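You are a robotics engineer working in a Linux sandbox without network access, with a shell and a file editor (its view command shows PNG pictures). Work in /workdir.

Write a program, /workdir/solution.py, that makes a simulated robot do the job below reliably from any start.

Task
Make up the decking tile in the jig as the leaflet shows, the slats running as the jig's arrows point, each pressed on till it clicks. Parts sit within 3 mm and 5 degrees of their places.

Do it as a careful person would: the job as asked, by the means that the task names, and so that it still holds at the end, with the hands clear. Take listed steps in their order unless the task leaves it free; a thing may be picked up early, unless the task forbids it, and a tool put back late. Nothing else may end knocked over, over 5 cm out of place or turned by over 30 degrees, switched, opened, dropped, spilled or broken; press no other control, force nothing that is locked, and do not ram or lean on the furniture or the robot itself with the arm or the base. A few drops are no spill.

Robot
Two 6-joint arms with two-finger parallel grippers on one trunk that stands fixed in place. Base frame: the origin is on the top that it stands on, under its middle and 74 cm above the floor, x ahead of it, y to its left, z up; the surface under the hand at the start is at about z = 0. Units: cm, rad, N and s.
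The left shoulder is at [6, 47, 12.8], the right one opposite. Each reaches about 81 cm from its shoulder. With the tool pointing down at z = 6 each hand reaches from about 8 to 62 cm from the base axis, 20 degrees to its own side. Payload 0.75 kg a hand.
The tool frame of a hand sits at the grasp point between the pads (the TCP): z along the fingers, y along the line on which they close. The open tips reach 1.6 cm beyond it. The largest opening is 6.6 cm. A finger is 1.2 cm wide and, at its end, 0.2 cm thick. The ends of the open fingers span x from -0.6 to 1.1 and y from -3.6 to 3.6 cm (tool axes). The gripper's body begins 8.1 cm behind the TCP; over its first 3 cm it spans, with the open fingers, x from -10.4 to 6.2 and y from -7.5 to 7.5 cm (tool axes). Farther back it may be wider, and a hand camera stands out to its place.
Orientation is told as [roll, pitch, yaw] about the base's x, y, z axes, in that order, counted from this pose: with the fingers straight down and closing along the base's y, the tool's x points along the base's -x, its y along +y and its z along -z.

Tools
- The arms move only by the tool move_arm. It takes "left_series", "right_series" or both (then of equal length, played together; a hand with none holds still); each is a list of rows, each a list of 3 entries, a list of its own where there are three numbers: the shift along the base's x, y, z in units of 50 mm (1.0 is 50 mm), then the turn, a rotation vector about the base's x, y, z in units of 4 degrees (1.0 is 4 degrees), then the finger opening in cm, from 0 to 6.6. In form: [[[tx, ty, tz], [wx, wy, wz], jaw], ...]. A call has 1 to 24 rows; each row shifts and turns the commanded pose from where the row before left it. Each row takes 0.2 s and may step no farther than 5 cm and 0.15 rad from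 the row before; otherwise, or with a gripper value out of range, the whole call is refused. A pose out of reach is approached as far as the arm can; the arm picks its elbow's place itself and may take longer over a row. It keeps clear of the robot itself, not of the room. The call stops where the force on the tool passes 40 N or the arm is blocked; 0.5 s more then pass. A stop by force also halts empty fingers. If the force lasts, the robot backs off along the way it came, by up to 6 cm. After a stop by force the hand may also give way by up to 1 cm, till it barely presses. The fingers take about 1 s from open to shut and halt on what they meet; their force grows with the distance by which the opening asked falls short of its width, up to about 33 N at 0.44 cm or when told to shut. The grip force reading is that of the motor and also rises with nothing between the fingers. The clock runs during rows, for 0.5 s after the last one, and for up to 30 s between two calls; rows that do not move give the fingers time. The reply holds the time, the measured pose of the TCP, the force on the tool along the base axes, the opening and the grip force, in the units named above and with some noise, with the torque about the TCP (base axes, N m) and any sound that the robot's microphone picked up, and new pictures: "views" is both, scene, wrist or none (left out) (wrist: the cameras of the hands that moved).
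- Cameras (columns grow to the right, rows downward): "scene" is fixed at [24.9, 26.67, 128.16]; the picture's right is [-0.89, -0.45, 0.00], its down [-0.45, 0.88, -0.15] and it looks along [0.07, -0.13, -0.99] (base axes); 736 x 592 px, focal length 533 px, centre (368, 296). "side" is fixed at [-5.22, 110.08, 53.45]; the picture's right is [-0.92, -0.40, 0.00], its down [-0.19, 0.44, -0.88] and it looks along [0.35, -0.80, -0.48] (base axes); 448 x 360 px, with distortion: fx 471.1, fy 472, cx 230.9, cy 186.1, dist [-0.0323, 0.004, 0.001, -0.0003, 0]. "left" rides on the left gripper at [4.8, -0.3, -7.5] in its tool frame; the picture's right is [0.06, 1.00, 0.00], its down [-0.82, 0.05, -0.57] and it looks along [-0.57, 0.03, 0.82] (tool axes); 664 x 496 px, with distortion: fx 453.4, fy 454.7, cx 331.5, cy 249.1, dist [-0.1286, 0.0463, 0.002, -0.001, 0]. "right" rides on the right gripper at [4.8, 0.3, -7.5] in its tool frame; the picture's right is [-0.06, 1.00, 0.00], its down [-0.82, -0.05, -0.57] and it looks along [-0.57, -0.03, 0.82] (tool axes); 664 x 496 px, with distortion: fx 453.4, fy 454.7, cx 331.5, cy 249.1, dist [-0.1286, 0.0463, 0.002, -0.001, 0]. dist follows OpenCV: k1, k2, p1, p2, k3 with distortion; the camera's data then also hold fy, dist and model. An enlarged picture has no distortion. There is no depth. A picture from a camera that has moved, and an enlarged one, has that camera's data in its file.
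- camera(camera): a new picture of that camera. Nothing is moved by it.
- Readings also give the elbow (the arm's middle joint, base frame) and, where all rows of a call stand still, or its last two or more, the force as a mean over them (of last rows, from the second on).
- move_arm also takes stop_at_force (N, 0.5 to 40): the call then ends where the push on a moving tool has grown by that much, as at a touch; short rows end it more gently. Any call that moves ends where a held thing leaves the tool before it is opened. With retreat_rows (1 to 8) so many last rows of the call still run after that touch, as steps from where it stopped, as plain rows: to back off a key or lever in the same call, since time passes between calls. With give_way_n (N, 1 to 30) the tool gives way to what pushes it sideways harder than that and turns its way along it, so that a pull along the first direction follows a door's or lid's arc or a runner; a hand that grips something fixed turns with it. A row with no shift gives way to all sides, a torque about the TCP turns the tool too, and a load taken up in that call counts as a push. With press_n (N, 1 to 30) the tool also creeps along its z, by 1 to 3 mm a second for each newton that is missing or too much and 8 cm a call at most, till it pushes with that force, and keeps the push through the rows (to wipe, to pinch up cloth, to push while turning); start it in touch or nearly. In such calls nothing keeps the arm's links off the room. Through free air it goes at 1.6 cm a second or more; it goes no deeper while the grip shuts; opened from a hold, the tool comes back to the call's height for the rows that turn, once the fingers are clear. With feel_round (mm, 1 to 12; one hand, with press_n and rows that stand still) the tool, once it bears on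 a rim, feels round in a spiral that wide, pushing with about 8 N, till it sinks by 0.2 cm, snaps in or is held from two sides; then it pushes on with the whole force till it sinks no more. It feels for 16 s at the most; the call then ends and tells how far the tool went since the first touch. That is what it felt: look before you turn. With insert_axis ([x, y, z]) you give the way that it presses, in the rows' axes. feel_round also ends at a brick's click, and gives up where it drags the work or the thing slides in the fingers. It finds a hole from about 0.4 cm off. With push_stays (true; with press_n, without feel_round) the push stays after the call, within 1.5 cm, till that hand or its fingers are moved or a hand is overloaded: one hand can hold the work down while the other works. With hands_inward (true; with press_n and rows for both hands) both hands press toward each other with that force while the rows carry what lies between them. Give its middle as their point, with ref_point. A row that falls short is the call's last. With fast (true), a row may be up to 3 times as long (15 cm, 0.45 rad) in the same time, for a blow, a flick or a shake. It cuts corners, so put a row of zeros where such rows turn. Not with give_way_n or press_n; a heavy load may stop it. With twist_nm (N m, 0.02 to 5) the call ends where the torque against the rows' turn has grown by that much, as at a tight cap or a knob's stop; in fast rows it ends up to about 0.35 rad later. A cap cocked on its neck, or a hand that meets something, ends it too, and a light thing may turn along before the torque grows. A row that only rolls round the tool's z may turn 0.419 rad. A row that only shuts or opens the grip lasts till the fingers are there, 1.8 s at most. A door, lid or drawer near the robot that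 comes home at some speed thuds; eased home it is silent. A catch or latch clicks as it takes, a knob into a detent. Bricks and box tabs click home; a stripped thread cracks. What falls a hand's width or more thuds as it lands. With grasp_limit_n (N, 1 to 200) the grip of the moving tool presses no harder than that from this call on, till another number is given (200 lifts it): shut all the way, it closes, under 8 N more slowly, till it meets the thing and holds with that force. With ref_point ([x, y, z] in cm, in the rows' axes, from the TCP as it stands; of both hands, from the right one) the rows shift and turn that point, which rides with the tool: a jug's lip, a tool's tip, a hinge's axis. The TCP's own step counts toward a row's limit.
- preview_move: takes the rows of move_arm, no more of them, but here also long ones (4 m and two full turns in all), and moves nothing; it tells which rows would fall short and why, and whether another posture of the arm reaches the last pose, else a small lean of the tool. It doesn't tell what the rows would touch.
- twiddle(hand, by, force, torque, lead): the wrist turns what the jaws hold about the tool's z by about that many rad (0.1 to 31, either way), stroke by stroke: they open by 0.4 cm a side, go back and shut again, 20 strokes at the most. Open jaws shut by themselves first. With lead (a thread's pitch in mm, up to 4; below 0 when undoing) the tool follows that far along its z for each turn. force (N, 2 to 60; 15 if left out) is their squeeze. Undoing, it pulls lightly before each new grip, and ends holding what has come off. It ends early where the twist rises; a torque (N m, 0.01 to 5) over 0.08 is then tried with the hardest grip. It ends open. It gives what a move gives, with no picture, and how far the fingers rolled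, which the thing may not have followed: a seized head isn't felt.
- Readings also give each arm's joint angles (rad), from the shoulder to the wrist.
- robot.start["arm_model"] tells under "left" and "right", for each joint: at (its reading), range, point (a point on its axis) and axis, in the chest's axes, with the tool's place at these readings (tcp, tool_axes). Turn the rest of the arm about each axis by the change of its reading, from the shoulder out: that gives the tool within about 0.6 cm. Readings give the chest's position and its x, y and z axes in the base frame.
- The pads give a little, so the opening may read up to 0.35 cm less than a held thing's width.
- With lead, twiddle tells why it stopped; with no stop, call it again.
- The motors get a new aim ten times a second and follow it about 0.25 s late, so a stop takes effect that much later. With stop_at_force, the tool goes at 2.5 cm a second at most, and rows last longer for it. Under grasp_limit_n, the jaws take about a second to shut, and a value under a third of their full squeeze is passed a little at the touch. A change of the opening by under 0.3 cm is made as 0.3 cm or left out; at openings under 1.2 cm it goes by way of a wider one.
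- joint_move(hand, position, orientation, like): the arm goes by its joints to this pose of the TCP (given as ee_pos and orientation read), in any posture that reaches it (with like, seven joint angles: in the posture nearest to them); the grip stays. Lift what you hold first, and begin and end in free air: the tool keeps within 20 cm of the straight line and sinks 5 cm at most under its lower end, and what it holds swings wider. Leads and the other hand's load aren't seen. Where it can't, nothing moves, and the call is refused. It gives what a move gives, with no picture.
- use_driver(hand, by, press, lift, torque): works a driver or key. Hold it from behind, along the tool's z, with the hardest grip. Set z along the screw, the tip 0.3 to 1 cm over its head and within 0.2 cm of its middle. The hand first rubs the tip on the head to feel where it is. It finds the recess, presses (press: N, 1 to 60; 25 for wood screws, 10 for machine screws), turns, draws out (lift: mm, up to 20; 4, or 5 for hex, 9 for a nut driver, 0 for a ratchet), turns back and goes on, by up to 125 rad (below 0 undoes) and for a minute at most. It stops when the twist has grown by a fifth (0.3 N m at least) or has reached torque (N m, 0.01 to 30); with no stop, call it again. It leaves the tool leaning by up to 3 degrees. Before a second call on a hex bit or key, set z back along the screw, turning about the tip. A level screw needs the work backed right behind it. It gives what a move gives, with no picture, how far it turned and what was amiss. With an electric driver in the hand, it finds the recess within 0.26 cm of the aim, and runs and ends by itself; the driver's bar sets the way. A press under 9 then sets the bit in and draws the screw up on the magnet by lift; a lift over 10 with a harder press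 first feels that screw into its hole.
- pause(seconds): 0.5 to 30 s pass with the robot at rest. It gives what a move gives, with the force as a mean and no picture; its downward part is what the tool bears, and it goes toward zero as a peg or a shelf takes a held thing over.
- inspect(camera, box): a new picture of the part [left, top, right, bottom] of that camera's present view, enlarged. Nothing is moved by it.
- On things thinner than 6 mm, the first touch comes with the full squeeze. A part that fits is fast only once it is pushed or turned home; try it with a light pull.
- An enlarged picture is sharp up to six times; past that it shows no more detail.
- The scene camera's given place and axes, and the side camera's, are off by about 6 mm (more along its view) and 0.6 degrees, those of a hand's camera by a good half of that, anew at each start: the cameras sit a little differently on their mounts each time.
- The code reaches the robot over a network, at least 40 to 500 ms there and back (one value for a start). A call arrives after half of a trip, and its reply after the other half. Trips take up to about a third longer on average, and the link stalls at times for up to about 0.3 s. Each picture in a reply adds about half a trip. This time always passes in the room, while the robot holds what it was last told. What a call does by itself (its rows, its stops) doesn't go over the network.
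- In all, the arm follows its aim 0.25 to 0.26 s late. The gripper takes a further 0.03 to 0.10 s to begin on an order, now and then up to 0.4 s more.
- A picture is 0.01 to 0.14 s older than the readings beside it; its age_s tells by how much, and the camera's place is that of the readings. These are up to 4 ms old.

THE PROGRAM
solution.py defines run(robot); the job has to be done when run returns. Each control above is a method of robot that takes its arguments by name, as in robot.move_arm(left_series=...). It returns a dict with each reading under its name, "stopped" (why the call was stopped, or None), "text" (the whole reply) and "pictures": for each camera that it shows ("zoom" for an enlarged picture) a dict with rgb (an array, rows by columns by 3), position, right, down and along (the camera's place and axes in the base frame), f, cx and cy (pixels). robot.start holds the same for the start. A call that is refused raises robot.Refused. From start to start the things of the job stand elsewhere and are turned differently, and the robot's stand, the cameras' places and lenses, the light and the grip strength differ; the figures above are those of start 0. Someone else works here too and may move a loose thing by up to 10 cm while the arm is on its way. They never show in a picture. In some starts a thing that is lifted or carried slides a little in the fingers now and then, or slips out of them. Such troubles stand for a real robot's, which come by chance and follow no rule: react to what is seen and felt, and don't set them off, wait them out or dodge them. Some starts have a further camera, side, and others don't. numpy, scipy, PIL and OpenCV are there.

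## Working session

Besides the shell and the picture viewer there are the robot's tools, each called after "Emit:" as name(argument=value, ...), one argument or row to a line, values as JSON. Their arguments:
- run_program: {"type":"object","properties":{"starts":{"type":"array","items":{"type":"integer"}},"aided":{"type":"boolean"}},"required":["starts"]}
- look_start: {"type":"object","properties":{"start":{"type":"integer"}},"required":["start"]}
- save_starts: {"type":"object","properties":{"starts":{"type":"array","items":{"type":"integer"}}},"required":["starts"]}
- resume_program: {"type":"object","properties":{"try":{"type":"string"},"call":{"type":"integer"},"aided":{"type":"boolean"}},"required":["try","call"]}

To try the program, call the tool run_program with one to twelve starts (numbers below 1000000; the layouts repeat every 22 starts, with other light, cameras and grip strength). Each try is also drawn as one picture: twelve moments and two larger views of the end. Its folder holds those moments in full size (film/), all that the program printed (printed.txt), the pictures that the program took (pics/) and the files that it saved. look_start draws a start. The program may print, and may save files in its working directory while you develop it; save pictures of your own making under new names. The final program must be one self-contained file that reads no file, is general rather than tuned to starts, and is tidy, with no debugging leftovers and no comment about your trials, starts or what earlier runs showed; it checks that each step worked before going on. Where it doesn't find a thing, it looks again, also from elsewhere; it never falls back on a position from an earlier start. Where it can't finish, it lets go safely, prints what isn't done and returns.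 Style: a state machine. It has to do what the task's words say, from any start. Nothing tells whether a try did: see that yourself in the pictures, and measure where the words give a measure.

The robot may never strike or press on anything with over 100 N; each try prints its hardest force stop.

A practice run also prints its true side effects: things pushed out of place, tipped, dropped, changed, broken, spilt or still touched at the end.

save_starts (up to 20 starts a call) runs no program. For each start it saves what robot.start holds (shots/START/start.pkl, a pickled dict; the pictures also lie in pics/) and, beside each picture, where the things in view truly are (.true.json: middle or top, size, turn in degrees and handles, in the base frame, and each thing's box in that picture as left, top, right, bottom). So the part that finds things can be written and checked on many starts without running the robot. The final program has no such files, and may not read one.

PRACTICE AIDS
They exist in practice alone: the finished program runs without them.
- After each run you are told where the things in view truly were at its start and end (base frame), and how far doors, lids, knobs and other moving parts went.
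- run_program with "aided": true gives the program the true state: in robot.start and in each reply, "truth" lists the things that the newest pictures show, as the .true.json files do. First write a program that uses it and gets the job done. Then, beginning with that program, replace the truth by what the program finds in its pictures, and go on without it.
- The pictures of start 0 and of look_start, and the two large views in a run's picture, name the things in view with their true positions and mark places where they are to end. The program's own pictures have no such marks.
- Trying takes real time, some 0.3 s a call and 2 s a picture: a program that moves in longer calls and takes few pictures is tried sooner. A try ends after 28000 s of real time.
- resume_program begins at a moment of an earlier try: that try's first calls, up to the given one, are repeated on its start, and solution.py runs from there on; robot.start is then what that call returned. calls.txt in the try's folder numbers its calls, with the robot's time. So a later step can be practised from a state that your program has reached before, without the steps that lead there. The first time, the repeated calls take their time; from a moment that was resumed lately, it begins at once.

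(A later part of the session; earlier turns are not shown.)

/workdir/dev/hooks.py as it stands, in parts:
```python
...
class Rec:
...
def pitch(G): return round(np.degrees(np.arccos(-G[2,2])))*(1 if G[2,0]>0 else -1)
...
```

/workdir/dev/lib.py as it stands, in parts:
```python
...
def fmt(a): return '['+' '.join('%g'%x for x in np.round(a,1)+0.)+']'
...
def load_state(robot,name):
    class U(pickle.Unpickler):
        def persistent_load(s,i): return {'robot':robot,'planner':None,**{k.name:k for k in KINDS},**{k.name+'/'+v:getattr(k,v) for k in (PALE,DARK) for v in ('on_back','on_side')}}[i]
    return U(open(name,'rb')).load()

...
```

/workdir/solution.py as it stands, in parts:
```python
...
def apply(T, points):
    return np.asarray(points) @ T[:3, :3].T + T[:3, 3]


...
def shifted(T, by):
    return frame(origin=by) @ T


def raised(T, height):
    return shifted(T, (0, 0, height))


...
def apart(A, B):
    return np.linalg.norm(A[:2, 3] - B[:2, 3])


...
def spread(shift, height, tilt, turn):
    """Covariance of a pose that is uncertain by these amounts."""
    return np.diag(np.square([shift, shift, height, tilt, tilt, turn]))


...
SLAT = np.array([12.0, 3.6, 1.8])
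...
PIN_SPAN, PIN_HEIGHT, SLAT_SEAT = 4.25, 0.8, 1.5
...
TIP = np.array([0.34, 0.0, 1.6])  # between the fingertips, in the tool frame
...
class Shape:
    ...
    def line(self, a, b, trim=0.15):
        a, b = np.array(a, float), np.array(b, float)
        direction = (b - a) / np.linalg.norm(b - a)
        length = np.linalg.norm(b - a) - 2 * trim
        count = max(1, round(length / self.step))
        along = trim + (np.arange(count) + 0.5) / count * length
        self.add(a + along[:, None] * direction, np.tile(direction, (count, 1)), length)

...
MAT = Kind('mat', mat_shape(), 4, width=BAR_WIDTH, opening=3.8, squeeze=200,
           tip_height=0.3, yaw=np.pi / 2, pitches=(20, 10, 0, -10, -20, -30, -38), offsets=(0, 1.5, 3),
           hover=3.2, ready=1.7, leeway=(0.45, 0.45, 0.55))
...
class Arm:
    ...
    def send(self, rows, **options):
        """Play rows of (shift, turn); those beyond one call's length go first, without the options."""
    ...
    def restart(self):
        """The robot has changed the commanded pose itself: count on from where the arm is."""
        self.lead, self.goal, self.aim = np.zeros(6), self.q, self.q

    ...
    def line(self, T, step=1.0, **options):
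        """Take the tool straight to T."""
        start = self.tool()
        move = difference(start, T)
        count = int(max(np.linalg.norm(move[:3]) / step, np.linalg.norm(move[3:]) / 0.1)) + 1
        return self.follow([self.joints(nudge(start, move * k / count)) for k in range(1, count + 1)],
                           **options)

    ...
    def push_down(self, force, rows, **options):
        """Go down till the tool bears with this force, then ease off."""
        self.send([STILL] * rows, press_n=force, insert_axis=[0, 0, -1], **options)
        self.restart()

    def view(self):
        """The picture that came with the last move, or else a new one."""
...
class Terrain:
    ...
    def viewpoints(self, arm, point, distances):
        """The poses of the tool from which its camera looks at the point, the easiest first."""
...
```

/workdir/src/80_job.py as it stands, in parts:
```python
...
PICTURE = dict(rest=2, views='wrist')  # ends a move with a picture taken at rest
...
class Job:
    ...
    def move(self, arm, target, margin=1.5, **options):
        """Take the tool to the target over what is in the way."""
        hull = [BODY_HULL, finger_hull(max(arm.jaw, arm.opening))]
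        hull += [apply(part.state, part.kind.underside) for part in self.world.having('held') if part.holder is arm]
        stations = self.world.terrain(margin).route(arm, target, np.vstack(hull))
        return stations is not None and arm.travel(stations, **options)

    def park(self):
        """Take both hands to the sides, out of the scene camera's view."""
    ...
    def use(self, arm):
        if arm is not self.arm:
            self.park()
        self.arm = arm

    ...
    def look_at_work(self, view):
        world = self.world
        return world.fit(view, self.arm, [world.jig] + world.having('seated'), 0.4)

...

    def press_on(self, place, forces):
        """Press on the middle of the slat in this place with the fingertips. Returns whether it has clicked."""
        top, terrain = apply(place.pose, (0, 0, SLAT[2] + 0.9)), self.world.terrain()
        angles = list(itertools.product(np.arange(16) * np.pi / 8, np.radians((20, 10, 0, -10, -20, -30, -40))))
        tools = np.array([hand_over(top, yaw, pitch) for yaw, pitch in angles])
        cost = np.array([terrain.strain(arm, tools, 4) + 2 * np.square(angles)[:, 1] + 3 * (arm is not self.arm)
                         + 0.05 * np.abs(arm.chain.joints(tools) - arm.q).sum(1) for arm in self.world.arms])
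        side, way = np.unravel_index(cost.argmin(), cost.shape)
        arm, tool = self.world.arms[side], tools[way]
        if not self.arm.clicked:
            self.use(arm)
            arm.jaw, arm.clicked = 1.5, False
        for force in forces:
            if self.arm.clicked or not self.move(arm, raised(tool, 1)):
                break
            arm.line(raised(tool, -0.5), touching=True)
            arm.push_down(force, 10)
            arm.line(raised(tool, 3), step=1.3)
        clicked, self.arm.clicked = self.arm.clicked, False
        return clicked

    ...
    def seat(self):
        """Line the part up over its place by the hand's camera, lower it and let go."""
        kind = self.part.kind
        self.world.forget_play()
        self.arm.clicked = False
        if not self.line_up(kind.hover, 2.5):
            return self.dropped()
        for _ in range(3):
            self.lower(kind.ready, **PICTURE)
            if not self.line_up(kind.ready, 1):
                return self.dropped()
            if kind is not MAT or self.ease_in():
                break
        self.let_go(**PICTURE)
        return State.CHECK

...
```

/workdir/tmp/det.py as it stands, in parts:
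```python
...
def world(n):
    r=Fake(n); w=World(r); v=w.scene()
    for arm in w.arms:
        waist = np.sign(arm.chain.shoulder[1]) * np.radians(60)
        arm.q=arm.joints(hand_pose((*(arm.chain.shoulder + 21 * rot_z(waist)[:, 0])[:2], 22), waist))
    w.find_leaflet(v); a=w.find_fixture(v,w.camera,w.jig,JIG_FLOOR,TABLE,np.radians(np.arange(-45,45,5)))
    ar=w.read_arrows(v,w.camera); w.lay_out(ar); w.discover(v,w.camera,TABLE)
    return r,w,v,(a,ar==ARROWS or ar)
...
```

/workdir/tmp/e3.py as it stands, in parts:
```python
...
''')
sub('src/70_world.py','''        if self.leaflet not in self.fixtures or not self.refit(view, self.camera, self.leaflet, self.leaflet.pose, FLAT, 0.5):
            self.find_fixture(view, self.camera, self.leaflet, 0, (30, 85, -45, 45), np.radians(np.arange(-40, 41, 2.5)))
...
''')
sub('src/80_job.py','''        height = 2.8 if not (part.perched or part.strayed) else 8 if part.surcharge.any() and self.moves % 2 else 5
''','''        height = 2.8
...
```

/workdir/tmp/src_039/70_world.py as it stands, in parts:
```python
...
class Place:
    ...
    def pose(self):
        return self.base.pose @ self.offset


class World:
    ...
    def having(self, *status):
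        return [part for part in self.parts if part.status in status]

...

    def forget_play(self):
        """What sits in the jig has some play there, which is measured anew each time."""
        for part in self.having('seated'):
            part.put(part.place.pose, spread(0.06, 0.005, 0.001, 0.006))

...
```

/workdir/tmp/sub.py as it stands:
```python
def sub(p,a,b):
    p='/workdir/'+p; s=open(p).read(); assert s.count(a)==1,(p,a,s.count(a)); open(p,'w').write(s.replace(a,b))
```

Emit:
run_program(
  starts=[200,201,203,205,207,208,209,212,213,214,217,219],
)

```text
start 200: the program ran to its end; ended at 1126 s after 466 calls; force stops 0; side effects: none; picture: runs/039_start200/film.png
truly, at the start (base frame, cm): corner joiner middle [54.7, 29.7, 0.9], turned 150.0 degrees; tile mat middle [25.2, 43.9, 1.1], turned -38.0 degrees; tile mat middle [20.7, 21.3, 1.1], turned -62.0 degrees; tile mat middle [41.4, 22.2, 1.1], turned -101.0 degrees; tile mat middle [46.1, 44.8, 1.1], turned 13.0 degrees; dark slat middle [11.4, -13.0, 0.9], turned -26.0 degrees; pale slat middle [29.7, -39.5, 0.9], turned -89.0 degrees; dark slat middle [37.1, -41.8, 0.9], turned -90.0 degrees; dark slat middle [69.0, -30.7, 0.9], turned 177.0 degrees; pale slat middle [52.3, -20.8, 0.9], turned 86.0 degrees; dark slat middle [18.9, -35.0, 0.9], turned -120.0 degrees; dark slat middle [27.6, -21.8, 0.9], turned -84.0 degrees; pale slat middle [43.6, -26.3, 0.9], turned -68.0 degrees; dark slat middle [40.1, -54.5, 0.9], turned -4.0 degrees; dark slat middle [52.6, -37.2, 0.9], turned -5.0 degrees; pale slat middle [34.9, -22.5, 0.9], turned -80.0 degrees
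truly, at the end (base frame, cm): corner joiner middle [37.4, -0.1, 1.8], turned 180.0 degrees; tile mat middle [43.6, 6.0, 2.5], turned 0.0 degrees; tile mat middle [31.2, -6.3, 2.5], turned 180.0 degrees; tile mat middle [43.6, -6.4, 2.5], turned -90.0 degrees; tile mat middle [31.2, 6.1, 2.5], turned 90.0 degrees; dark slat middle [43.6, 10.1, 3.8], turned 180.0 degrees; pale slat middle [43.6, 6.0, 3.8], turned 0.0 degrees; dark slat middle [31.1, -10.4, 3.8], turned 180.0 degrees; dark slat middle [43.6, 1.9, 3.8], turned 180.0 degrees; pale slat middle [31.2, 6.1, 3.8], turned 90.0 degrees; dark slat middle [27.1, 6.1, 3.8], turned 90.0 degrees; dark slat middle [39.5, -6.4, 3.8], turned -90.0 degrees; pale slat middle [43.6, -6.4, 3.8], turned 90.0 degrees; dark slat middle [35.3, 6.1, 3.8], turned -90.0 degrees; dark slat middle [47.7, -6.4, 3.8], turned 90.0 degrees; pale slat middle [31.2, -6.3, 3.8], turned 0.0 degrees
The tile is made up, and every slat has clicked.
On the way: a pale slat slipped out of the fingers (1 x).

start 201: the program ran to its end; ended at 1496 s after 527 calls; force stops 0; side effects: none; picture: runs/039_start201/film.png
truly, at the start (base frame, cm): corner joiner middle [51.3, 35.8, 0.9], turned -40.0 degrees; tile mat middle [23.2, 50.5, 1.1], turned -167.0 degrees; tile mat middle [15.4, 27.4, 1.1], turned 91.0 degrees; tile mat middle [30.3, 32.7, 1.1], turned -89.0 degrees; tile mat middle [50.0, 57.4, 1.1], turned -81.0 degrees; dark slat middle [18.5, 5.8, 0.9], turned 104.0 degrees; pale slat middle [22.6, -21.4, 0.9], turned -85.0 degrees; dark slat middle [8.1, -14.3, 0.9], turned 89.0 degrees; dark slat middle [67.1, -18.6, 0.9], turned 44.0 degrees; pale slat middle [31.8, -29.9, 0.9], turned -101.0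 degrees; dark slat middle [9.2, -30.5, 0.9], turned 83.0 degrees; dark slat middle [29.8, -14.3, 0.9], turned -95.0 degrees; pale slat middle [44.1, -15.1, 0.9], turned -89.0 degrees; dark slat middle [70.1, -31.4, 0.9], turned -38.0 degrees; dark slat middle [46.3, -36.7, 0.9], turned 114.0 degrees; pale slat middle [38.4, -15.2, 0.9], turned -88.0 degrees
truly, at the end (base frame, cm): corner joiner middle [37.6, 9.9, 1.8], turned 0.0 degrees; tile mat middle [43.7, 3.6, 2.5], turned 90.0 degrees; tile mat middle [31.2, 3.6, 2.5], turned 180.0 degrees; tile mat middle [43.9, 16.2, 2.5], turned 0.0 degrees; tile mat middle [31.4, 16.1, 2.5], turned -90.0 degrees; dark slat middle [27.3, 16.1, 3.8], turned 90.0 degrees; pale slat middle [43.9, 16.2, 3.8], turned -180.0 degrees; dark slat middle [43.9, 20.3, 3.8], turned 180.0 degrees; dark slat middle [47.8, 3.6, 3.8], turned 90.0 degrees; pale slat middle [31.2, 3.6, 3.8], turned 0.0 degrees; dark slat middle [43.9, 12.1, 3.8], turned -180.0 degrees; dark slat middle [31.2, -0.5, 3.8], turned 180.0 degrees; pale slat middle [31.4, 16.1, 3.8], turned -90.0 degrees; dark slat middle [35.5, 16.1, 3.8], turned 90.0 degrees; dark slat middle [39.6, 3.6, 3.8], turned -90.0 degrees; pale slat middle [43.7, 3.6, 3.8], turned -90.0 degrees
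The tile is made up, and every slat has clicked.
On the way: a pale slat slipped out of the fingers (1 x).

start 203: the program ran to its end; ended at 1283 s after 536 calls; force stops 0; side effects: none; picture: runs/039_start203/film.png
truly, at the start (base frame, cm): corner joiner middle [54.1, 39.8, 0.9], turned -62.0 degrees; tile mat middle [32.2, 50.8, 1.1], turned 10.0 degrees; tile mat middle [23.2, 30.9, 1.1], turned -71.0 degrees; tile mat middle [41.2, 31.6, 1.1], turned -83.0 degrees; tile mat middle [55.0, 52.0, 1.1], turned 101.0 degrees; dark slat middle [18.3, 4.9, 0.9], turned -56.0 degrees; pale slat middle [31.6, -22.4, 0.9], turned -96.0 degrees; dark slat middle [13.3, -25.3, 0.9], turned -100.0 degrees; dark slat middle [56.5, -13.7, 0.9], turned -97.0 degrees; pale slat middle [50.4, -15.2, 0.9], turned -87.0 degrees; dark slat middle [23.6, -25.6, 0.9], turned -69.0 degrees; dark slat middle [22.4, -36.6, 0.9], turned 171.0 degrees; pale slat middle [55.5, 1.4, 0.9], turned 90.0 degrees; dark slat middle [40.6, -18.6, 0.9], turned -103.0 degrees; dark slat middle [60.7, -36.5, 0.9], turned 151.0 degrees; pale slat middle [41.8, -33.6, 0.9], turned 102.0 degrees
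truly, at the end (base frame, cm): corner joiner middle [37.5, 9.9, 1.8], turned -90.0 degrees; tile mat middle [43.8, 16.1, 2.5], turned 0.0 degrees; tile mat middle [43.6, 3.6, 2.5], turned -90.0 degrees; tile mat middle [31.2, 3.6, 2.5], turned 0.0 degrees; tile mat middle [31.3, 16.3, 2.5], turned 90.0 degrees; dark slat middle [27.2, 16.3, 3.8], turned -90.0 degrees; pale slat middle [43.8, 16.1, 3.8], turned 0.0 degrees; dark slat middle [31.2, -0.5, 3.8], turned 0.0 degrees; dark slat middle [43.9, 20.2, 3.8], turned -180.0 degrees; pale slat middle [43.6, 3.6, 3.8], turned -90.0 degrees; dark slat middle [43.8, 12.0, 3.8], turned 0.0 degrees; dark slat middle [39.5, 3.6, 3.8], turned 90.0 degrees; pale slat middle [31.3, 16.3, 3.8], turned 90.0 degrees; dark slat middle [35.4, 16.3, 3.8], turned -90.0 degrees; dark slat middle [31.2, 7.7, 3.8], turned 180.0 degrees; pale slat middle [31.2, 3.6, 3.8], turned -180.0 degrees
The tile is made up, and every slat has clicked.
On the way: a dark slat did not go into its place (1 x).

start 205: the program ran to its end; ended at 1255 s after 549 calls; force stops 1, the hardest at 40 N; side effects: none; picture: runs/039_start205/film.png
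truly, at the start (base frame, cm): corner joiner middle [61.2, 33.6, 0.9], turned 109.0 degrees; tile mat middle [26.4, 51.4, 1.1], turned -86.0 degrees; tile mat middle [15.3, 25.9, 1.1], turned -157.0 degrees; tile mat middle [36.5, 34.7, 1.1], turned -101.0 degrees; tile mat middle [50.0, 54.3, 1.1], turned 53.0 degrees; dark slat middle [20.0, -17.3, 0.9], turned 12.0 degrees; pale slat middle [29.5, -33.0, 0.9], turned -80.0 degrees; dark slat middle [36.2, -31.4, 0.9], turned -90.0 degrees; dark slat middle [54.6, -16.3, 0.9], turned -86.0 degrees; pale slat middle [48.9, -13.5, 0.9], turned -90.0 degrees; dark slat middle [14.2, -30.1, 0.9], turned -26.0 degrees; dark slat middle [13.2, 0.1, 0.9], turned -9.0 degrees; pale slat middle [41.8, -11.0, 0.9], turned -89.0 degrees; dark slat middle [42.2, -26.6, 0.9], turned -87.0 degrees; dark slat middle [66.8, -27.7, 0.9], turned 155.0 degrees; pale slat middle [35.5, -11.5, 0.9], turned 81.0 degrees
truly, at the end (base frame, cm): corner joiner middle [37.5, 10.0, 1.8], turned 89.0 degrees; tile mat middle [43.6, 3.6, 2.5], turned 90.0 degrees; tile mat middle [31.4, 16.1, 2.5], turned -90.0 degrees; tile mat middle [31.2, 3.7, 2.5], turned 180.0 degrees; tile mat middle [43.8, 16.2, 2.5], turned 0.0 degrees; dark slat middle [39.5, 3.6, 3.8], turned -90.0 degrees; pale slat middle [43.8, 16.2, 3.8], turned 0.0 degrees; dark slat middle [35.5, 16.1, 3.8], turned -90.0 degrees; dark slat middle [43.8, 20.3, 3.8], turned -180.0 degrees; pale slat middle [31.4, 16.1, 3.8], turned -90.0 degrees; dark slat middle [31.2, -0.4, 3.8], turned 0.0 degrees; dark slat middle [31.2, 7.8, 3.8], turned 0.0 degrees; pale slat middle [43.6, 3.6, 3.8], turned -90.0 degrees; dark slat middle [43.9, 12.1, 3.8], turned 0.0 degrees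; dark slat middle [47.7, 3.6, 3.8], turned -90.0 degrees; pale slat middle [31.2, 3.7, 3.8], turned 0.0 degrees
The tile is made up, and every slat has clicked.
On the way: a pale slat slipped out of the fingers (4 x).

start 207: the program ran to its end; ended at 1279 s after 521 calls; force stops 0; side effects: none; picture: runs/039_start207/film.png
truly, at the start (base frame, cm): corner joiner middle [60.6, 37.2, 0.9], turned 53.0 degrees; tile mat middle [27.2, 51.8, 1.1], turned -160.0 degrees; tile mat middle [14.8, 28.2, 1.1], turned 15.0 degrees; tile mat middle [45.3, 33.3, 1.1], turned -99.0 degrees; tile mat middle [50.6, 51.8, 1.1], turned -138.0 degrees; dark slat middle [13.2, -2.1, 0.9], turned 129.0 degrees; pale slat middle [27.7, -33.7, 0.9], turned -97.0 degrees; dark slat middle [35.9, -31.0, 0.9], turned 87.0 degrees; dark slat middle [54.9, -15.6, 0.9], turned -88.0 degrees; pale slat middle [49.3, -14.1, 0.9], turned -93.0 degrees; dark slat middle [10.7, -26.3, 0.9], turned -176.0 degrees; dark slat middle [24.9, -16.7, 0.9], turned -117.0 degrees; pale slat middle [41.9, -10.1, 0.9], turned -81.0 degrees; dark slat middle [42.6, -29.4, 0.9], turned -99.0 degrees; dark slat middle [70.5, -24.8, 0.9], turned -143.0 degrees; pale slat middle [34.4, -12.0, 0.9], turned -82.0 degrees
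truly, at the end (base frame, cm): corner joiner middle [37.5, 10.0, 1.8], turned 88.0 degrees; tile mat middle [31.2, 3.7, 2.5], turned 180.0 degrees; tile mat middle [43.6, 3.6, 2.5], turned -90.0 degrees; tile mat middle [31.4, 16.2, 2.5], turned -90.0 degrees; tile mat middle [43.8, 16.3, 2.5], turned -180.0 degrees; dark slat middle [43.9, 12.2, 3.8], turned 0.0 degrees; pale slat middle [43.8, 16.3, 3.8], turned -180.0 degrees; dark slat middle [31.1, -0.4, 3.8], turned 0.0 degrees; dark slat middle [43.8, 20.4, 3.8], turned 0.0 degrees; pale slat middle [43.6, 3.6, 3.8], turned -90.0 degrees; dark slat middle [39.5, 3.6, 3.8], turned 90.0 degrees; dark slat middle [35.5, 16.2, 3.8], turned -90.0 degrees; pale slat middle [31.4, 16.2, 3.8], turned -90.0 degrees; dark slat middle [27.3, 16.2, 3.8], turned -90.0 degrees; dark slat middle [47.7, 3.6, 3.8], turned -90.0 degrees; pale slat middle [31.2, 3.7, 3.8], turned 0.0 degrees
The tile is made up, and every slat has clicked.
On the way: a joiner did not go into its place (1 x).

start 208: the program ran to its end; ended at 1384 s after 525 calls; force stops 0; side effects: none; picture: runs/039_start208/film.png
truly, at the start (base frame, cm): corner joiner middle [61.3, 35.1, 0.9], turned -80.0 degrees; tile mat middle [23.9, 46.5, 1.1], turned -98.0 degrees; tile mat middle [12.6, 27.6, 1.1], turned -152.0 degrees; tile mat middle [42.2, 34.6, 1.1], turned -101.0 degrees; tile mat middle [42.7, 55.6, 1.1], turned 166.0 degrees; dark slat middle [14.6, 9.7, 0.9], turned 127.0 degrees; pale slat middle [29.8, -32.8, 0.9], turned -87.0 degrees; dark slat middle [36.4, -29.3, 0.9], turned -90.0 degrees; dark slat middle [54.9, -13.6, 0.9], turned -94.0 degrees; pale slat middle [48.3, -10.9, 0.9], turned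 -85.0 degrees; dark slat middle [8.8, -26.7, 0.9], turned -57.0 degrees; dark slat middle [24.9, -15.8, 0.9], turned -34.0 degrees; pale slat middle [42.0, -11.0, 0.9], turned -86.0 degrees; dark slat middle [42.7, -24.7, 0.9], turned -86.0 degrees; dark slat middle [60.6, -27.9, 0.9], turned 179.0 degrees; pale slat middle [34.9, -13.2, 0.9], turned -85.0 degrees
truly, at the end (base frame, cm): corner joiner middle [37.5, 10.0, 1.8], turned -91.0 degrees; tile mat middle [31.2, 3.7, 2.5], turned -180.0 degrees; tile mat middle [43.6, 3.9, 2.5], turned 90.0 degrees; tile mat middle [31.3, 16.3, 2.5], turned -90.0 degrees; tile mat middle [43.8, 16.3, 2.5], turned -180.0 degrees; dark slat middle [27.2, 16.3, 3.8], turned 90.0 degrees; pale slat middle [43.8, 16.3, 3.8], turned 0.0 degrees; dark slat middle [39.5, 3.9, 3.8], turned 91.0 degrees; dark slat middle [43.8, 12.2, 3.8], turned 0.0 degrees; pale slat middle [31.2, 3.7, 3.8], turned 0.0 degrees; dark slat middle [47.7, 3.9, 3.8], turned -90.0 degrees; dark slat middle [31.2, -0.4, 3.8], turned 0.0 degrees; pale slat middle [43.6, 3.9, 3.8], turned -90.0 degrees; dark slat middle [31.2, 7.8, 3.8], turned 0.0 degrees; dark slat middle [43.8, 20.4, 3.8], turned 0.0 degrees; pale slat middle [31.3, 16.3, 3.8], turned -91.0 degrees
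The tile is made up, and every slat has clicked.
On the way: a mat slipped out of the fingers (1 x), a pale slat slipped out of the fingers (1 x), a dark slat slipped out of the fingers (1 x).

start 209: the program ran to its end; ended at 1158 s after 482 calls; force stops 0; side effects: none; picture: runs/039_start209/film.png
truly, at the start (base frame, cm): corner joiner middle [42.2, 45.4, 0.9], turned 15.0 degrees; tile mat middle [25.0, 40.9, 1.1], turned 87.0 degrees; tile mat middle [21.2, 20.7, 1.1], turned -95.0 degrees; tile mat middle [36.1, 25.7, 1.1], turned -89.0 degrees; tile mat middle [69.1, 26.1, 1.1], turned 24.0 degrees; dark slat middle [5.7, -24.6, 0.9], turned 123.0 degrees; pale slat middle [20.6, -34.6, 0.9], turned -112.0 degrees; dark slat middle [31.6, -36.4, 0.9], turned -66.0 degrees; dark slat middle [51.8, -22.6, 0.9], turned 129.0 degrees; pale slat middle [55.2, 13.0, 0.9], turned -83.0 degrees; dark slat middle [21.4, -20.3, 0.9], turned -51.0 degrees; dark slat middle [13.8, -5.4, 0.9], turned -76.0 degrees; pale slat middle [41.7, -23.7, 0.9], turned -92.0 degrees; dark slat middle [41.8, -40.7, 0.9], turned -81.0 degrees; dark slat middle [63.8, -44.4, 0.9], turned -179.0 degrees; pale slat middle [34.0, -21.1, 0.9], turned 79.0 degrees
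truly, at the end (base frame, cm): corner joiner middle [37.4, 0.0, 1.8], turned 91.0 degrees; tile mat middle [31.1, 6.1, 2.5], turned 90.0 degrees; tile mat middle [31.2, -6.3, 2.5], turned 180.0 degrees; tile mat middle [43.6, 6.3, 2.5], turned -180.0 degrees; tile mat middle [43.6, -6.4, 2.5], turned 90.0 degrees; dark slat middle [43.6, 2.2, 3.8], turned 0.0 degrees; pale slat middle [31.1, 6.1, 3.8], turned 90.0 degrees; dark slat middle [39.5, -6.4, 3.8], turned -90.0 degrees; dark slat middle [27.0, 6.1, 3.8], turned -90.0 degrees; pale slat middle [43.6, 6.3, 3.8], turned 0.0 degrees; dark slat middle [31.2, -10.4, 3.8], turned 0.0 degrees; dark slat middle [43.6, 10.4, 3.8], turned 180.0 degrees; pale slat middle [43.6, -6.4, 3.8], turned 90.0 degrees; dark slat middle [31.2, -2.2, 3.8], turned 0.0 degrees; dark slat middle [35.2, 6.1, 3.8], turned -90.0 degrees; pale slat middle [31.2, -6.3, 3.8], turned 0.0 degrees
The tile is made up, and every slat has clicked.

start 212: the program ran to its end; ended at 1153 s after 451 calls; force stops 0; side effects: none; picture: runs/039_start212/film.png
truly, at the start (base frame, cm): corner joiner middle [58.9, 24.0, 0.9], turned 50.0 degrees; tile mat middle [16.3, 31.6, 1.1], turned 55.0 degrees; tile mat middle [16.0, 12.8, 1.1], turned -64.0 degrees; tile mat middle [49.3, 10.1, 1.1], turned 178.0 degrees; tile mat middle [37.6, 26.7, 1.1], turned 70.0 degrees; dark slat middle [12.6, -13.9, 0.9], turned -39.0 degrees; pale slat middle [29.5, -46.2, 0.9], turned -166.0 degrees; dark slat middle [39.0, -59.5, 0.9], turned -115.0 degrees; dark slat middle [64.3, -36.0, 0.9], turned 8.0 degrees; pale slat middle [53.2, -32.6, 0.9], turned -86.0 degrees; dark slat middle [19.8, -58.1, 0.9], turned -37.0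 degrees; dark slat middle [21.0, -29.9, 0.9], turned -74.0 degrees; pale slat middle [42.9, -31.1, 0.9], turned -88.0 degrees; dark slat middle [51.5, -49.0, 0.9], turned -177.0 degrees; dark slat middle [67.9, -47.0, 0.9], turned -106.0 degrees; pale slat middle [29.3, -34.6, 0.9], turned -82.0 degrees
truly, at the end (base frame, cm): corner joiner middle [37.5, -10.1, 1.8], turned -90.0 degrees; tile mat middle [43.8, -16.4, 2.5], turned 90.0 degrees; tile mat middle [31.2, -16.2, 2.5], turned 0.0 degrees; tile mat middle [43.7, -4.0, 2.5], turned 180.0 degrees; tile mat middle [31.2, -3.7, 2.5], turned -90.0 degrees; dark slat middle [27.1, -3.7, 3.8], turned -90.0 degrees; pale slat middle [43.7, -4.0, 3.8], turned 0.0 degrees; dark slat middle [47.9, -16.4, 3.8], turned -90.0 degrees; dark slat middle [35.3, -3.7, 3.8], turned 89.0 degrees; pale slat middle [31.2, -3.7, 3.8], turned -90.0 degrees; dark slat middle [31.3, -12.1, 3.8], turned 0.0 degrees; dark slat middle [39.7, -16.4, 3.8], turned -90.0 degrees; pale slat middle [43.8, -16.4, 3.8], turned -90.0 degrees; dark slat middle [31.2, -20.3, 3.8], turned 180.0 degrees; dark slat middle [43.7, 0.1, 3.8], turned 180.0 degrees; pale slat middle [31.2, -16.2, 3.8], turned 0.0 degrees
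The tile is made up, and every slat has clicked.

start 213: the program ran to its end; ended at 1232 s after 485 calls; force stops 0; side effects: none; picture: runs/039_start213/film.png
truly, at the start (base frame, cm): corner joiner middle [63.5, 41.3, 0.9], turned 37.0 degrees; tile mat middle [28.0, 51.4, 1.1], turned -167.0 degrees; tile mat middle [15.4, 27.6, 1.1], turned 14.0 degrees; tile mat middle [36.4, 31.8, 1.1], turned 20.0 degrees; tile mat middle [48.5, 55.4, 1.1], turned -4.0 degrees; dark slat middle [23.6, -10.3, 0.9], turned 80.0 degrees; pale slat middle [28.3, -33.6, 0.9], turned -90.0 degrees; dark slat middle [35.8, -27.1, 0.9], turned -91.0 degrees; dark slat middle [50.4, -10.6, 0.9], turned -79.0 degrees; pale slat middle [42.0, -14.6, 0.9], turned 84.0 degrees; dark slat middle [16.8, -30.7, 0.9], turned -169.0 degrees; dark slat middle [4.0, -10.0, 0.9], turned 166.0 degrees; pale slat middle [64.5, -29.2, 0.9], turned 82.0 degrees; dark slat middle [42.4, -28.9, 0.9], turned -94.0 degrees; dark slat middle [57.4, -25.7, 0.9], turned -86.0 degrees; pale slat middle [35.0, -10.8, 0.9], turned -87.0 degrees
truly, at the end (base frame, cm): corner joiner middle [37.4, 10.0, 1.8], turned -1.0 degrees; tile mat middle [43.6, 3.6, 2.5], turned -90.0 degrees; tile mat middle [31.2, 3.7, 2.5], turned 0.0 degrees; tile mat middle [31.4, 16.3, 2.5], turned 89.0 degrees; tile mat middle [43.8, 16.3, 2.5], turned 0.0 degrees; dark slat middle [31.1, -0.4, 3.8], turned 0.0 degrees; pale slat middle [31.4, 16.3, 3.8], turned -90.0 degrees; dark slat middle [31.2, 7.8, 3.8], turned 0.0 degrees; dark slat middle [43.8, 20.4, 3.8], turned 0.0 degrees; pale slat middle [31.2, 3.7, 3.8], turned 180.0 degrees; dark slat middle [39.5, 3.7, 3.8], turned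 90.0 degrees; dark slat middle [47.7, 3.6, 3.8], turned 90.0 degrees; pale slat middle [43.8, 16.3, 3.8], turned 180.0 degrees; dark slat middle [27.3, 16.3, 3.8], turned -91.0 degrees; dark slat middle [43.8, 12.2, 3.8], turned 0.0 degrees; pale slat middle [43.6, 3.6, 3.8], turned -90.0 degrees
The tile is made up, and every slat has clicked.

start 214: the program ran to its end; ended at 1095 s after 439 calls; force stops 0; side effects: none; picture: runs/039_start214/film.png
truly, at the start (base frame, cm): corner joiner middle [56.5, 32.4, 0.9], turned -51.0 degrees; tile mat middle [27.8, 43.7, 1.1], turned -4.0 degrees; tile mat middle [13.2, 21.2, 1.1], turned -13.0 degrees; tile mat middle [37.2, 27.1, 1.1], turned -62.0 degrees; tile mat middle [47.3, 46.1, 1.1], turned -174.0 degrees; dark slat middle [12.6, -13.0, 0.9], turned 86.0 degrees; pale slat middle [26.7, -39.4, 0.9], turned -107.0 degrees; dark slat middle [35.8, -38.8, 0.9], turned -89.0 degrees; dark slat middle [60.0, -37.3, 0.9], turned 160.0 degrees; pale slat middle [52.8, -24.7, 0.9], turned 55.0 degrees; dark slat middle [24.3, -26.7, 0.9], turned 31.0 degrees; dark slat middle [18.0, 5.2, 0.9], turned 78.0 degrees; pale slat middle [41.6, -24.8, 0.9], turned -86.0 degrees; dark slat middle [42.3, -38.7, 0.9], turned -92.0 degrees; dark slat middle [59.0, -47.8, 0.9], turned -16.0 degrees; pale slat middle [35.2, -21.1, 0.9], turned -83.0 degrees
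truly, at the end (base frame, cm): corner joiner middle [37.5, -0.1, 1.8], turned 180.0 degrees; tile mat middle [43.8, 6.0, 2.5], turned 180.0 degrees; tile mat middle [43.8, -6.4, 2.5], turned 90.0 degrees; tile mat middle [31.2, 6.1, 2.5], turned -90.0 degrees; tile mat middle [31.3, -6.4, 2.5], turned -180.0 degrees; dark slat middle [43.9, 10.1, 3.8], turned 0.0 degrees; pale slat middle [43.8, 6.0, 3.8], turned 0.0 degrees; dark slat middle [47.9, -6.4, 3.8], turned 90.0 degrees; dark slat middle [35.3, 6.1, 3.8], turned -90.0 degrees; pale slat middle [31.3, -6.4, 3.8], turned 0.0 degrees; dark slat middle [31.3, -10.5, 3.8], turned 0.0 degrees; dark slat middle [27.1, 6.1, 3.8], turned 90.0 degrees; pale slat middle [31.2, 6.1, 3.8], turned 90.0 degrees; dark slat middle [39.7, -6.4, 3.8], turned -90.0 degrees; dark slat middle [43.8, 1.9, 3.8], turned 0.0 degrees; pale slat middle [43.8, -6.4, 3.8], turned 90.0 degrees
The tile is made up, and every slat has clicked.

start 217: the program ran to its end; ended at 1310 s after 513 calls; force stops 1, the hardest at 40 N; side effects: none; picture: runs/039_start217/film.png
truly, at the start (base frame, cm): corner joiner middle [51.7, 37.6, 0.9], turned 0.0 degrees; tile mat middle [23.0, 54.7, 1.1], turned -139.0 degrees; tile mat middle [-0.5, 25.9, 1.1], turned 53.0 degrees; tile mat middle [25.8, 35.5, 1.1], turned -86.0 degrees; tile mat middle [48.9, 50.4, 1.1], turned 8.0 degrees; dark slat middle [3.2, -11.8, 0.9], turned -2.0 degrees; pale slat middle [19.1, -33.3, 0.9], turned -98.0 degrees; dark slat middle [25.2, -28.1, 0.9], turned -92.0 degrees; dark slat middle [61.5, -28.0, 0.9], turned 90.0 degrees; pale slat middle [36.0, -12.5, 0.9], turned -106.0 degrees; dark slat middle [-2.2, -23.6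, 0.9], turned -75.0 degrees; dark slat middle [16.2, -10.7, 0.9], turned -74.0 degrees; pale slat middle [49.6, -22.4, 0.9], turned -2.0 degrees; dark slat middle [32.4, -29.0, 0.9], turned -99.0 degrees; dark slat middle [53.5, -32.2, 0.9], turned -92.0 degrees; pale slat middle [29.0, -10.5, 0.9], turned -88.0 degrees
truly, at the end (base frame, cm): corner joiner middle [27.5, 9.9, 1.8], turned 0.0 degrees; tile mat middle [33.7, 3.6, 2.5], turned -90.0 degrees; tile mat middle [21.2, 3.6, 2.5], turned -180.0 degrees; tile mat middle [21.2, 16.0, 2.5], turned -90.0 degrees; tile mat middle [33.9, 16.0, 2.5], turned 0.0 degrees; dark slat middle [25.3, 16.1, 3.8], turned -90.0 degrees; pale slat middle [21.2, 16.0, 3.8], turned 90.0 degrees; dark slat middle [21.2, 7.7, 3.8], turned -180.0 degrees; dark slat middle [33.8, 11.9, 3.8], turned 0.0 degrees; pale slat middle [21.2, 3.6, 3.8], turned 180.0 degrees; dark slat middle [33.9, 20.1, 3.8], turned 180.0 degrees; dark slat middle [29.6, 3.6, 3.8], turned -90.0 degrees; pale slat middle [33.9, 16.0, 3.8], turned 180.0 degrees; dark slat middle [17.1, 16.0, 3.8], turned -90.0 degrees; dark slat middle [37.8, 3.6, 3.8], turned 90.0 degrees; pale slat middle [33.7, 3.6, 3.8], turned 90.0 degrees
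The tile is made up, and every slat has clicked.

start 219: the program ran to its end; ended at 1007 s after 420 calls; force stops 0; side effects: none; picture: runs/039_start219/film.png
truly, at the start (base frame, cm): corner joiner middle [51.7, 8.6, 0.9], turned -75.0 degrees; tile mat middle [18.8, 30.9, 1.1], turned -165.0 degrees; tile mat middle [21.4, 12.6, 1.1], turned 144.0 degrees; tile mat middle [39.3, 12.1, 1.1], turned -106.0 degrees; tile mat middle [56.4, 25.4, 1.1], turned -107.0 degrees; dark slat middle [25.9, -34.9, 0.9], turned 10.0 degrees; pale slat middle [29.9, -49.9, 0.9], turned -92.0 degrees; dark slat middle [36.5, -47.7, 0.9], turned -95.0 degrees; dark slat middle [71.7, -46.5, 0.9], turned -70.0 degrees; pale slat middle [52.0, -31.1, 0.9], turned -105.0 degrees; dark slat middle [22.8, -51.1, 0.9], turned -83.0 degrees; dark slat middle [13.3, -27.3, 0.9], turned -100.0 degrees; pale slat middle [43.5, -31.2, 0.9], turned -95.0 degrees; dark slat middle [42.3, -48.7, 0.9], turned -92.0 degrees; dark slat middle [60.0, -46.8, 0.9], turned 47.0 degrees; pale slat middle [36.8, -32.7, 0.9], turned -81.0 degrees
truly, at the end (base frame, cm): corner joiner middle [37.5, -10.1, 1.8], turned 180.0 degrees; tile mat middle [31.2, -3.7, 2.5], turned 90.0 degrees; tile mat middle [43.6, -3.9, 2.5], turned -180.0 degrees; tile mat middle [31.2, -16.2, 2.5], turned -180.0 degrees; tile mat middle [43.8, -16.4, 2.5], turned 90.0 degrees; dark slat middle [31.2, -20.3, 3.8], turned 0.0 degrees; pale slat middle [43.6, -3.9, 3.8], turned 0.0 degrees; dark slat middle [39.7, -16.4, 3.8], turned -90.0 degrees; dark slat middle [43.6, 0.2, 3.8], turned -180.0 degrees; pale slat middle [43.8, -16.4, 3.8], turned -90.0 degrees; dark slat middle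 [43.6, -8.0, 3.8], turned -180.0 degrees; dark slat middle [27.1, -3.7, 3.8], turned -90.0 degrees; pale slat middle [31.2, -16.2, 3.8], turned -180.0 degrees; dark slat middle [35.3, -3.7, 3.8], turned -90.0 degrees; dark slat middle [31.2, -12.1, 3.8], turned 0.0 degrees; pale slat middle [31.2, -3.7, 3.8], turned -90.0 degrees
The tile is made up, and every slat has clicked.
```

```bash
cd /workdir
for d in runs/035_start66 runs/034_start85 runs/032_start58 runs/035_start72; do echo $d $(ls $d | grep -E '^ck.*S' | sed 's/ck//;s/S.pkl//' | sort -n | tail -1) $(wc -l < $d/calls.txt); grep -oE "held \S+ mat \[.*\]" $d/log.txt | tail -8 | cut -d' ' -f4- | tr '\n' ' '; echo; done; sed -n '/def viewpoints/,/^class /p' src/60_planner.py; grep -E "pressed" runs/035_start66/log.txt | head -14
```

```text
runs/035_start66 606 608
[-0.1 0.5 0.3] [0.6 -0.8 0] [-1.5 -1.7 0.2] [0.6 0.4 0] [0.8 0.5 0] [-0.6 1 0] [0 0.5 0.1] [1 -0.7 0.1] 
runs/034_start85 594 596
[-0.6 -0.5 0.3] [1.2 0.6 0.2] [-0.5 -1 -0.2] [-0.5 -1 -0.2] [-0.4 -0.2 0] [-0.5 -0.2 0] [0.9 0.1 0.1] [0.6 -0.6 -0.2] 
runs/032_start58 625 627
[0.5 1.1 0.2] [1 -1.4 -0.1] [0.4 -1 0.2] [0.8 -1 0.1] [-0.1 0.8 0] [0.1 0.3 0] [-0.1 0.5 -0.2] [-0.2 -0.9 -0.4] 
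runs/035_start72 585 588
[0.9 0.8 -0.1] [0.7 0.7 -0.2] [0.4 -0.5 0] [0.4 -1.1 -0.2] [-0.8 -1.7 -0.3] [0.3 -0.1 -0.1] [0.4 -0.9 -0.1] [0 -0.1 0.4] 
    def viewpoints(self, arm, point, distances):
        """The poses of the tool from which its camera looks at the point, the easiest first."""
        tools = []
        for yaw, pitch, distance in itertools.product(np.arange(16) * np.pi / 8, (-0.35, 0, 0.3), distances):
            camera = hand_pose((0, 0, 0), yaw, pitch) @ arm.seat
            tools.append(shifted(camera, point - distance * camera[:3, 2] - camera[:3, 3]) @ inverse(arm.seat))
        tools = np.array(tools)
        cost = self.strain(arm, tools, 2) + penalty(self.gap(self.wide, tools, finger_hull(FULL_OPEN)) - 4, 2)
        order = np.argsort(cost)
        return list(tools[order[cost[order] < 1]])


class Planner:
    pressed 26 [-1.7 -1.8 17.6] [-3.7, 5.0, 28.6] True
    pressed 26 [1 3.4 18.7] [-6.6, -9.4, 28.7] True
    pressed 26 [8 -7 19.5] [-3.1, -4.0, 24.7] True
    pressed 26 [0.9 0.2 17.6] [-4.9, 4.2, 28.8] True
    pressed 26 [2.1 1 17.3] [-4.7, -7.5, 27.7] True
    pressed 26 [-3.6 -3.8 18.6] [-4.2, 6.1, 29.1] True
    pressed 26 [-3.4 0.1 17.7] [-3.5, 6.0, 28.2] True
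    pressed 26 [-0.2 -2 18] [-4.0, 4.3, 27.1] True
    pressed 26 [1.2 -1.8 18] [-2.7, 6.2, 28.6] True
    pressed 26 [6.7 -7.9 20.2] [-2.0, -2.9, 24.1] True
    pressed 26 [0.2 -0.9 18.2] [-6.4, 5.1, 27.9] True
    pressed 26 [-0.4 -0.5 17.9] [-6.9, 6.7, 29.9] True
```

```bash
cd /workdir && python - <<'E'
import cv2,numpy as np
ims=[cv2.resize(cv2.imread(f'runs/{d}/film.png')[600:1000,70:570],None,fx=1.55,fy=1.55,interpolation=cv2.INTER_CUBIC) for d in ('035_start66','034_start85')]
cv2.imwrite('tmp/a.png',np.hstack(ims))
E
```

```text
(no output)
```

View /workdir/tmp/a.png

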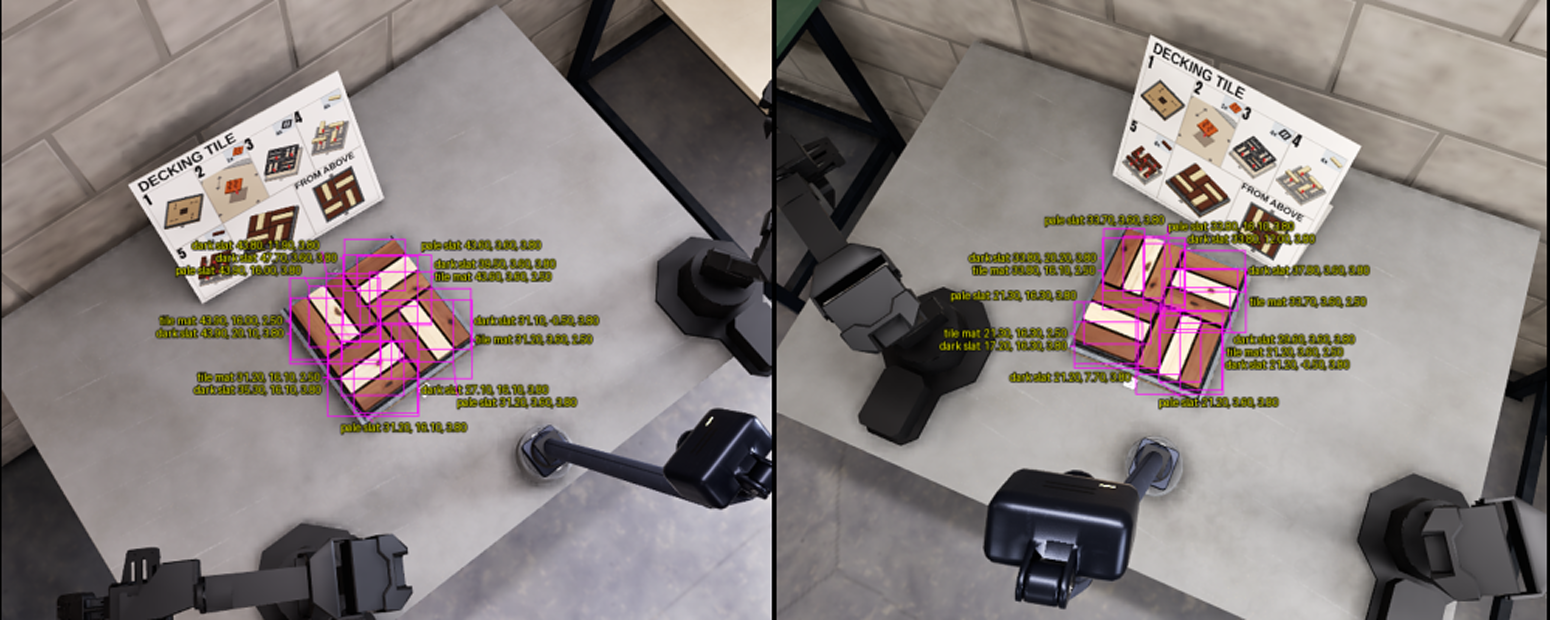

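```bash
cd /workdir/tmp && python - <<'E'
from sub import sub
sub('src/80_job.py',"""    def press_on(self, place, forces):
        \"\"\"Press on the middle of the slat in this place with the fingertips. Returns whether it has clicked.\"\"\"
        top, terrain = apply(place.pose, (0, 0, SLAT[2] + 0.9)), self.world.terrain()
""","""    def presser(self, slat):
        \"\"\"The arm to press on the middle of a slat at this pose, and the pose of its tool just over it.\"\"\"
        top, terrain = apply(slat, (0, 0, SLAT[2] + 0.9)), self.world.terrain()
""")
sub('src/80_job.py',"""        arm, tool = self.world.arms[side], tools[way]
""","""        return self.world.arms[side], tools[way]

    def press_on(self, place, forces):
        \"\"\"Press on the slat in this place with the fingertips. Returns whether it has clicked.\"\"\"
        arm, tool = self.presser(place.pose)
""")
sub('src/70_world.py',"def forget_play(self):","def forget_play(self, play):")
sub('src/70_world.py',"spread(0.06, 0.005, 0.001, 0.006))","spread(play, 0.005, 0.001, 0.006))")
sub('src/80_job.py',"self.world.forget_play()","self.world.forget_play(0.06)")
E
cat > /workdir/dev/extrue.py <<'E'
import hooks
from hooks import *
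def run(robot,ck):
    R=Rec(robot); job,state,R.n=load_state(R,ck); N['job']=job; N['state']=None; w=job.world; w.refuted=[]; job.mishaps=collections.Counter()
    mats=[p for p in w.having('seated') if p.kind is MAT]
    def truth(arm):
        tr=arm.reply.get('truth'); tr=tr['things'] if isinstance(tr,dict) else tr or []
        out=[]
        for m in mats:
            c=[np.array(t['centre']) for t in tr if t['name'] in('tile mat','pale slat') and np.linalg.norm(t['centre'][:2]-m.pose[:2,3])<2]
            out.append(fmt(c[0][:2]) if c else '?')
        return out
    def look(k,dist,tag=''):
        arm=min(w.arms,key=lambda a:np.linalg.norm(a.chain.shoulder-w.jig.pose[:3,3])); job.use(arm)
        tools=w.terrain(3.5).viewpoints(arm,w.jig.pose[:3,3],dist)
        w.forget_play(.15); job.move(arm,tools[k],3.5,**PICTURE); tr=truth(arm); s=job.look_at_work(arm.view())
        print(tag,arm.side,k,dist,'%.2f'%s,*[fmt(10*(m.pose-m.place.pose)[:2,3]) for m in mats],'|',*tr)
    print([fmt(m.place.pose[:2,3]) for m in mats])
    for k,d in ((0,(24,)),(0,(30,)),(5,(30,)),(0,(36,))): look(k,d)
    for it in range(3):
        m=max(mats,key=lambda m:apart(m.pose,m.place.pose)); out=np.sign(m.place.pose-w.jig.pose)[:3,3]*(1,1,0)
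        way=out*np.maximum(out*(m.place.pose-m.pose)[:3,3],0)
        if np.linalg.norm(way)<.05: break
        way=way/np.linalg.norm(way)*(.5,.8,.8)[it]
        arm,tool=job.presser(raised(m.pose,SLAT_SEAT)); job.use(arm); arm.jaw=1.5
        job.move(arm,raised(tool,1)); arm.line(raised(tool,-.5),touching=True); arm.push_down(6,5); T=arm.tool()
        print('  slide',fmt(m.pose[:2,3]),fmt(way*10),arm.side,pitch(tool),'at',fmt(10*(apply(T,TIP)-m.pose[:3,3])),arm.reply[arm.side+'_wrist_force'])
        arm.send([(way/4,np.zeros(3))]*4,press_n=6,insert_axis=[0,0,-1]); print('   moved',fmt(10*(arm.tool()-T)[:3,3]),arm.reply[arm.side+'_wrist_force']); arm.restart()
        arm.line(shifted(raised(tool,3),way),step=1.3)
        look(0,(30,),'after')
    job.park()
E
cd /workdir; printf "import sys; sys.path.insert(0,'/workdir/dev')\nimport extrue\ndef run(robot): extrue.run(robot,'/workdir/runs/035_start66/ck606S.pkl')\n" > solution.py
```

```text
(no output)
```

Emit:
resume_program(
  try="035_start66",
  call=606,
  aided=true,
)

```text
start 66: the program ran to its end; ended at 1872 s after 24 calls; force stops 0; side effects: none; picture: runs/040_start66/film.png
truly, at the start (base frame, cm): corner joiner middle [36.5, 43.6, 0.9], turned -63.0 degrees; tile mat middle [34.1, 58.9, 1.1], turned 76.0 degrees; tile mat middle [16.4, 27.3, 1.1], turned -120.0 degrees; tile mat middle [41.3, 31.1, 1.1], turned 5.0 degrees; tile mat middle [60.2, 47.6, 1.1], turned 56.0 degrees; dark slat middle [25.5, -12.3, 0.9], turned -87.0 degrees; pale slat middle [5.0, -24.4, 0.9], turned -135.0 degrees; dark slat middle [41.1, -32.9, 0.9], turned 91.0 degrees; dark slat middle [68.3, -15.6, 0.9], turned 32.0 degrees; pale slat middle [51.8, -11.8, 0.9], turned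 -96.0 degrees; dark slat middle [24.0, -26.9, 0.9], turned -71.0 degrees; dark slat middle [33.1, -13.1, 0.9], turned 78.0 degrees; pale slat middle [44.4, -12.2, 0.9], turned -103.0 degrees; dark slat middle [10.1, -5.7, 0.9], turned 66.0 degrees; dark slat middle [71.7, -31.8, 0.9], turned -54.0 degrees; pale slat middle [17.8, 9.5, 0.9], turned 88.0 degrees
truly, at the end (base frame, cm): corner joiner middle [37.5, 9.9, 1.8], turned -90.0 degrees; tile mat middle [31.2, 16.1, 2.5], turned 90.0 degrees; tile mat middle [31.2, 3.6, 2.5], turned 180.0 degrees; tile mat middle [43.8, 16.1, 2.5], turned 0.0 degrees; tile mat middle [43.7, 3.6, 2.5], turned 90.0 degrees; dark slat middle [39.6, 3.6, 3.8], turned -90.0 degrees; pale slat middle [43.8, 16.1, 3.8], turned 180.0 degrees; dark slat middle [35.3, 16.1, 3.8], turned 90.0 degrees; dark slat middle [47.8, 3.6, 3.8], turned 90.0 degrees; pale slat middle [43.7, 3.6, 3.8], turned -90.0 degrees; dark slat middle [31.1, -0.5, 3.8], turned 0.0 degrees; dark slat middle [27.1, 16.1, 3.8], turned 90.0 degrees; pale slat middle [31.2, 3.6, 3.8], turned 180.0 degrees; dark slat middle [43.8, 20.2, 3.8], turned 0.0 degrees; dark slat middle [43.8, 12.0, 3.8], turned 180.0 degrees; pale slat middle [31.2, 16.1, 3.8], turned 90.0 degrees
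['[44 3.6]', '[31.5 16.2]', '[31.4 3.7]', '[44.1 16.1]']
 left 0 (24,) 0.70 [-1.8 0.3] [-0.6 -1.3] [-0.4 0] [-0.1 -1.9] | [43.6 3.6] [31.2 16.1] [31.2 3.6] [43.9 16]
 left 0 (30,) 0.75 [-2.2 -0.2] [-0.8 -1.5] [-1.1 -0.3] [-0.6 -2.3] | [43.6 3.6] [31.2 16.1] [31.2 3.6] [43.9 16]
 left 5 (30,) 0.85 [-1.3 -0.2] [0 -1.2] [-0.2 -0.3] [0.9 -1.9] | [43.6 3.6] [31.2 16.1] [31.2 3.6] [43.9 16]
 left 0 (36,) 0.78 [-2.2 -0.3] [-0.7 -1.5] [-1 -0.3] [-0.3 -2.4] | [43.6 3.6] [31.2 16.1] [31.2 3.6] [43.9 16]
  slide [44 15.9] [0.6 5 0] left 0 at [-2.5 -2.5 33.6] [2.2, -1.0, 14.8]
   moved [-0.1 0.2 0.1] [7.7, -6.8, 8.2]
after left 0 (30,) 0.73 [-2.3 0.9] [-0.7 -0.3] [-1.1 0.8] [-0.6 -1] | [43.6 3.6] [31.2 16.1] [31.2 3.6] [43.8 16.1]
  slide [43.7 3.6] [7.5 -2.8 0] left -10 at [0.9 -1.4 34.1] [1.9, -1.3, 9.8]
   moved [3.2 -4 0.3] [-10.4, 11.3, 7.4]
after left 0 (30,) 0.72 [-2.4 1.1] [-0.8 0] [-1.2 1.1] [-0.7 -0.7] | [43.6 3.6] [31.2 16.1] [31.2 3.6] [43.8 16.1]
  slide [43.7 3.7] [7.2 -3.5 0] left -10 at [-0.3 -0.2 34.1] [0.4, 0.3, 9.9]
   moved [4.4 -4.7 0.4] [-10.8, 9.9, 7.8]
after left 0 (30,) 0.73 [-2.3 1.3] [-0.7 0.3] [-1.2 1.3] [-0.6 -0.5] | [43.7 3.6] [31.2 16.1] [31.2 3.6] [43.8 16.1]
```

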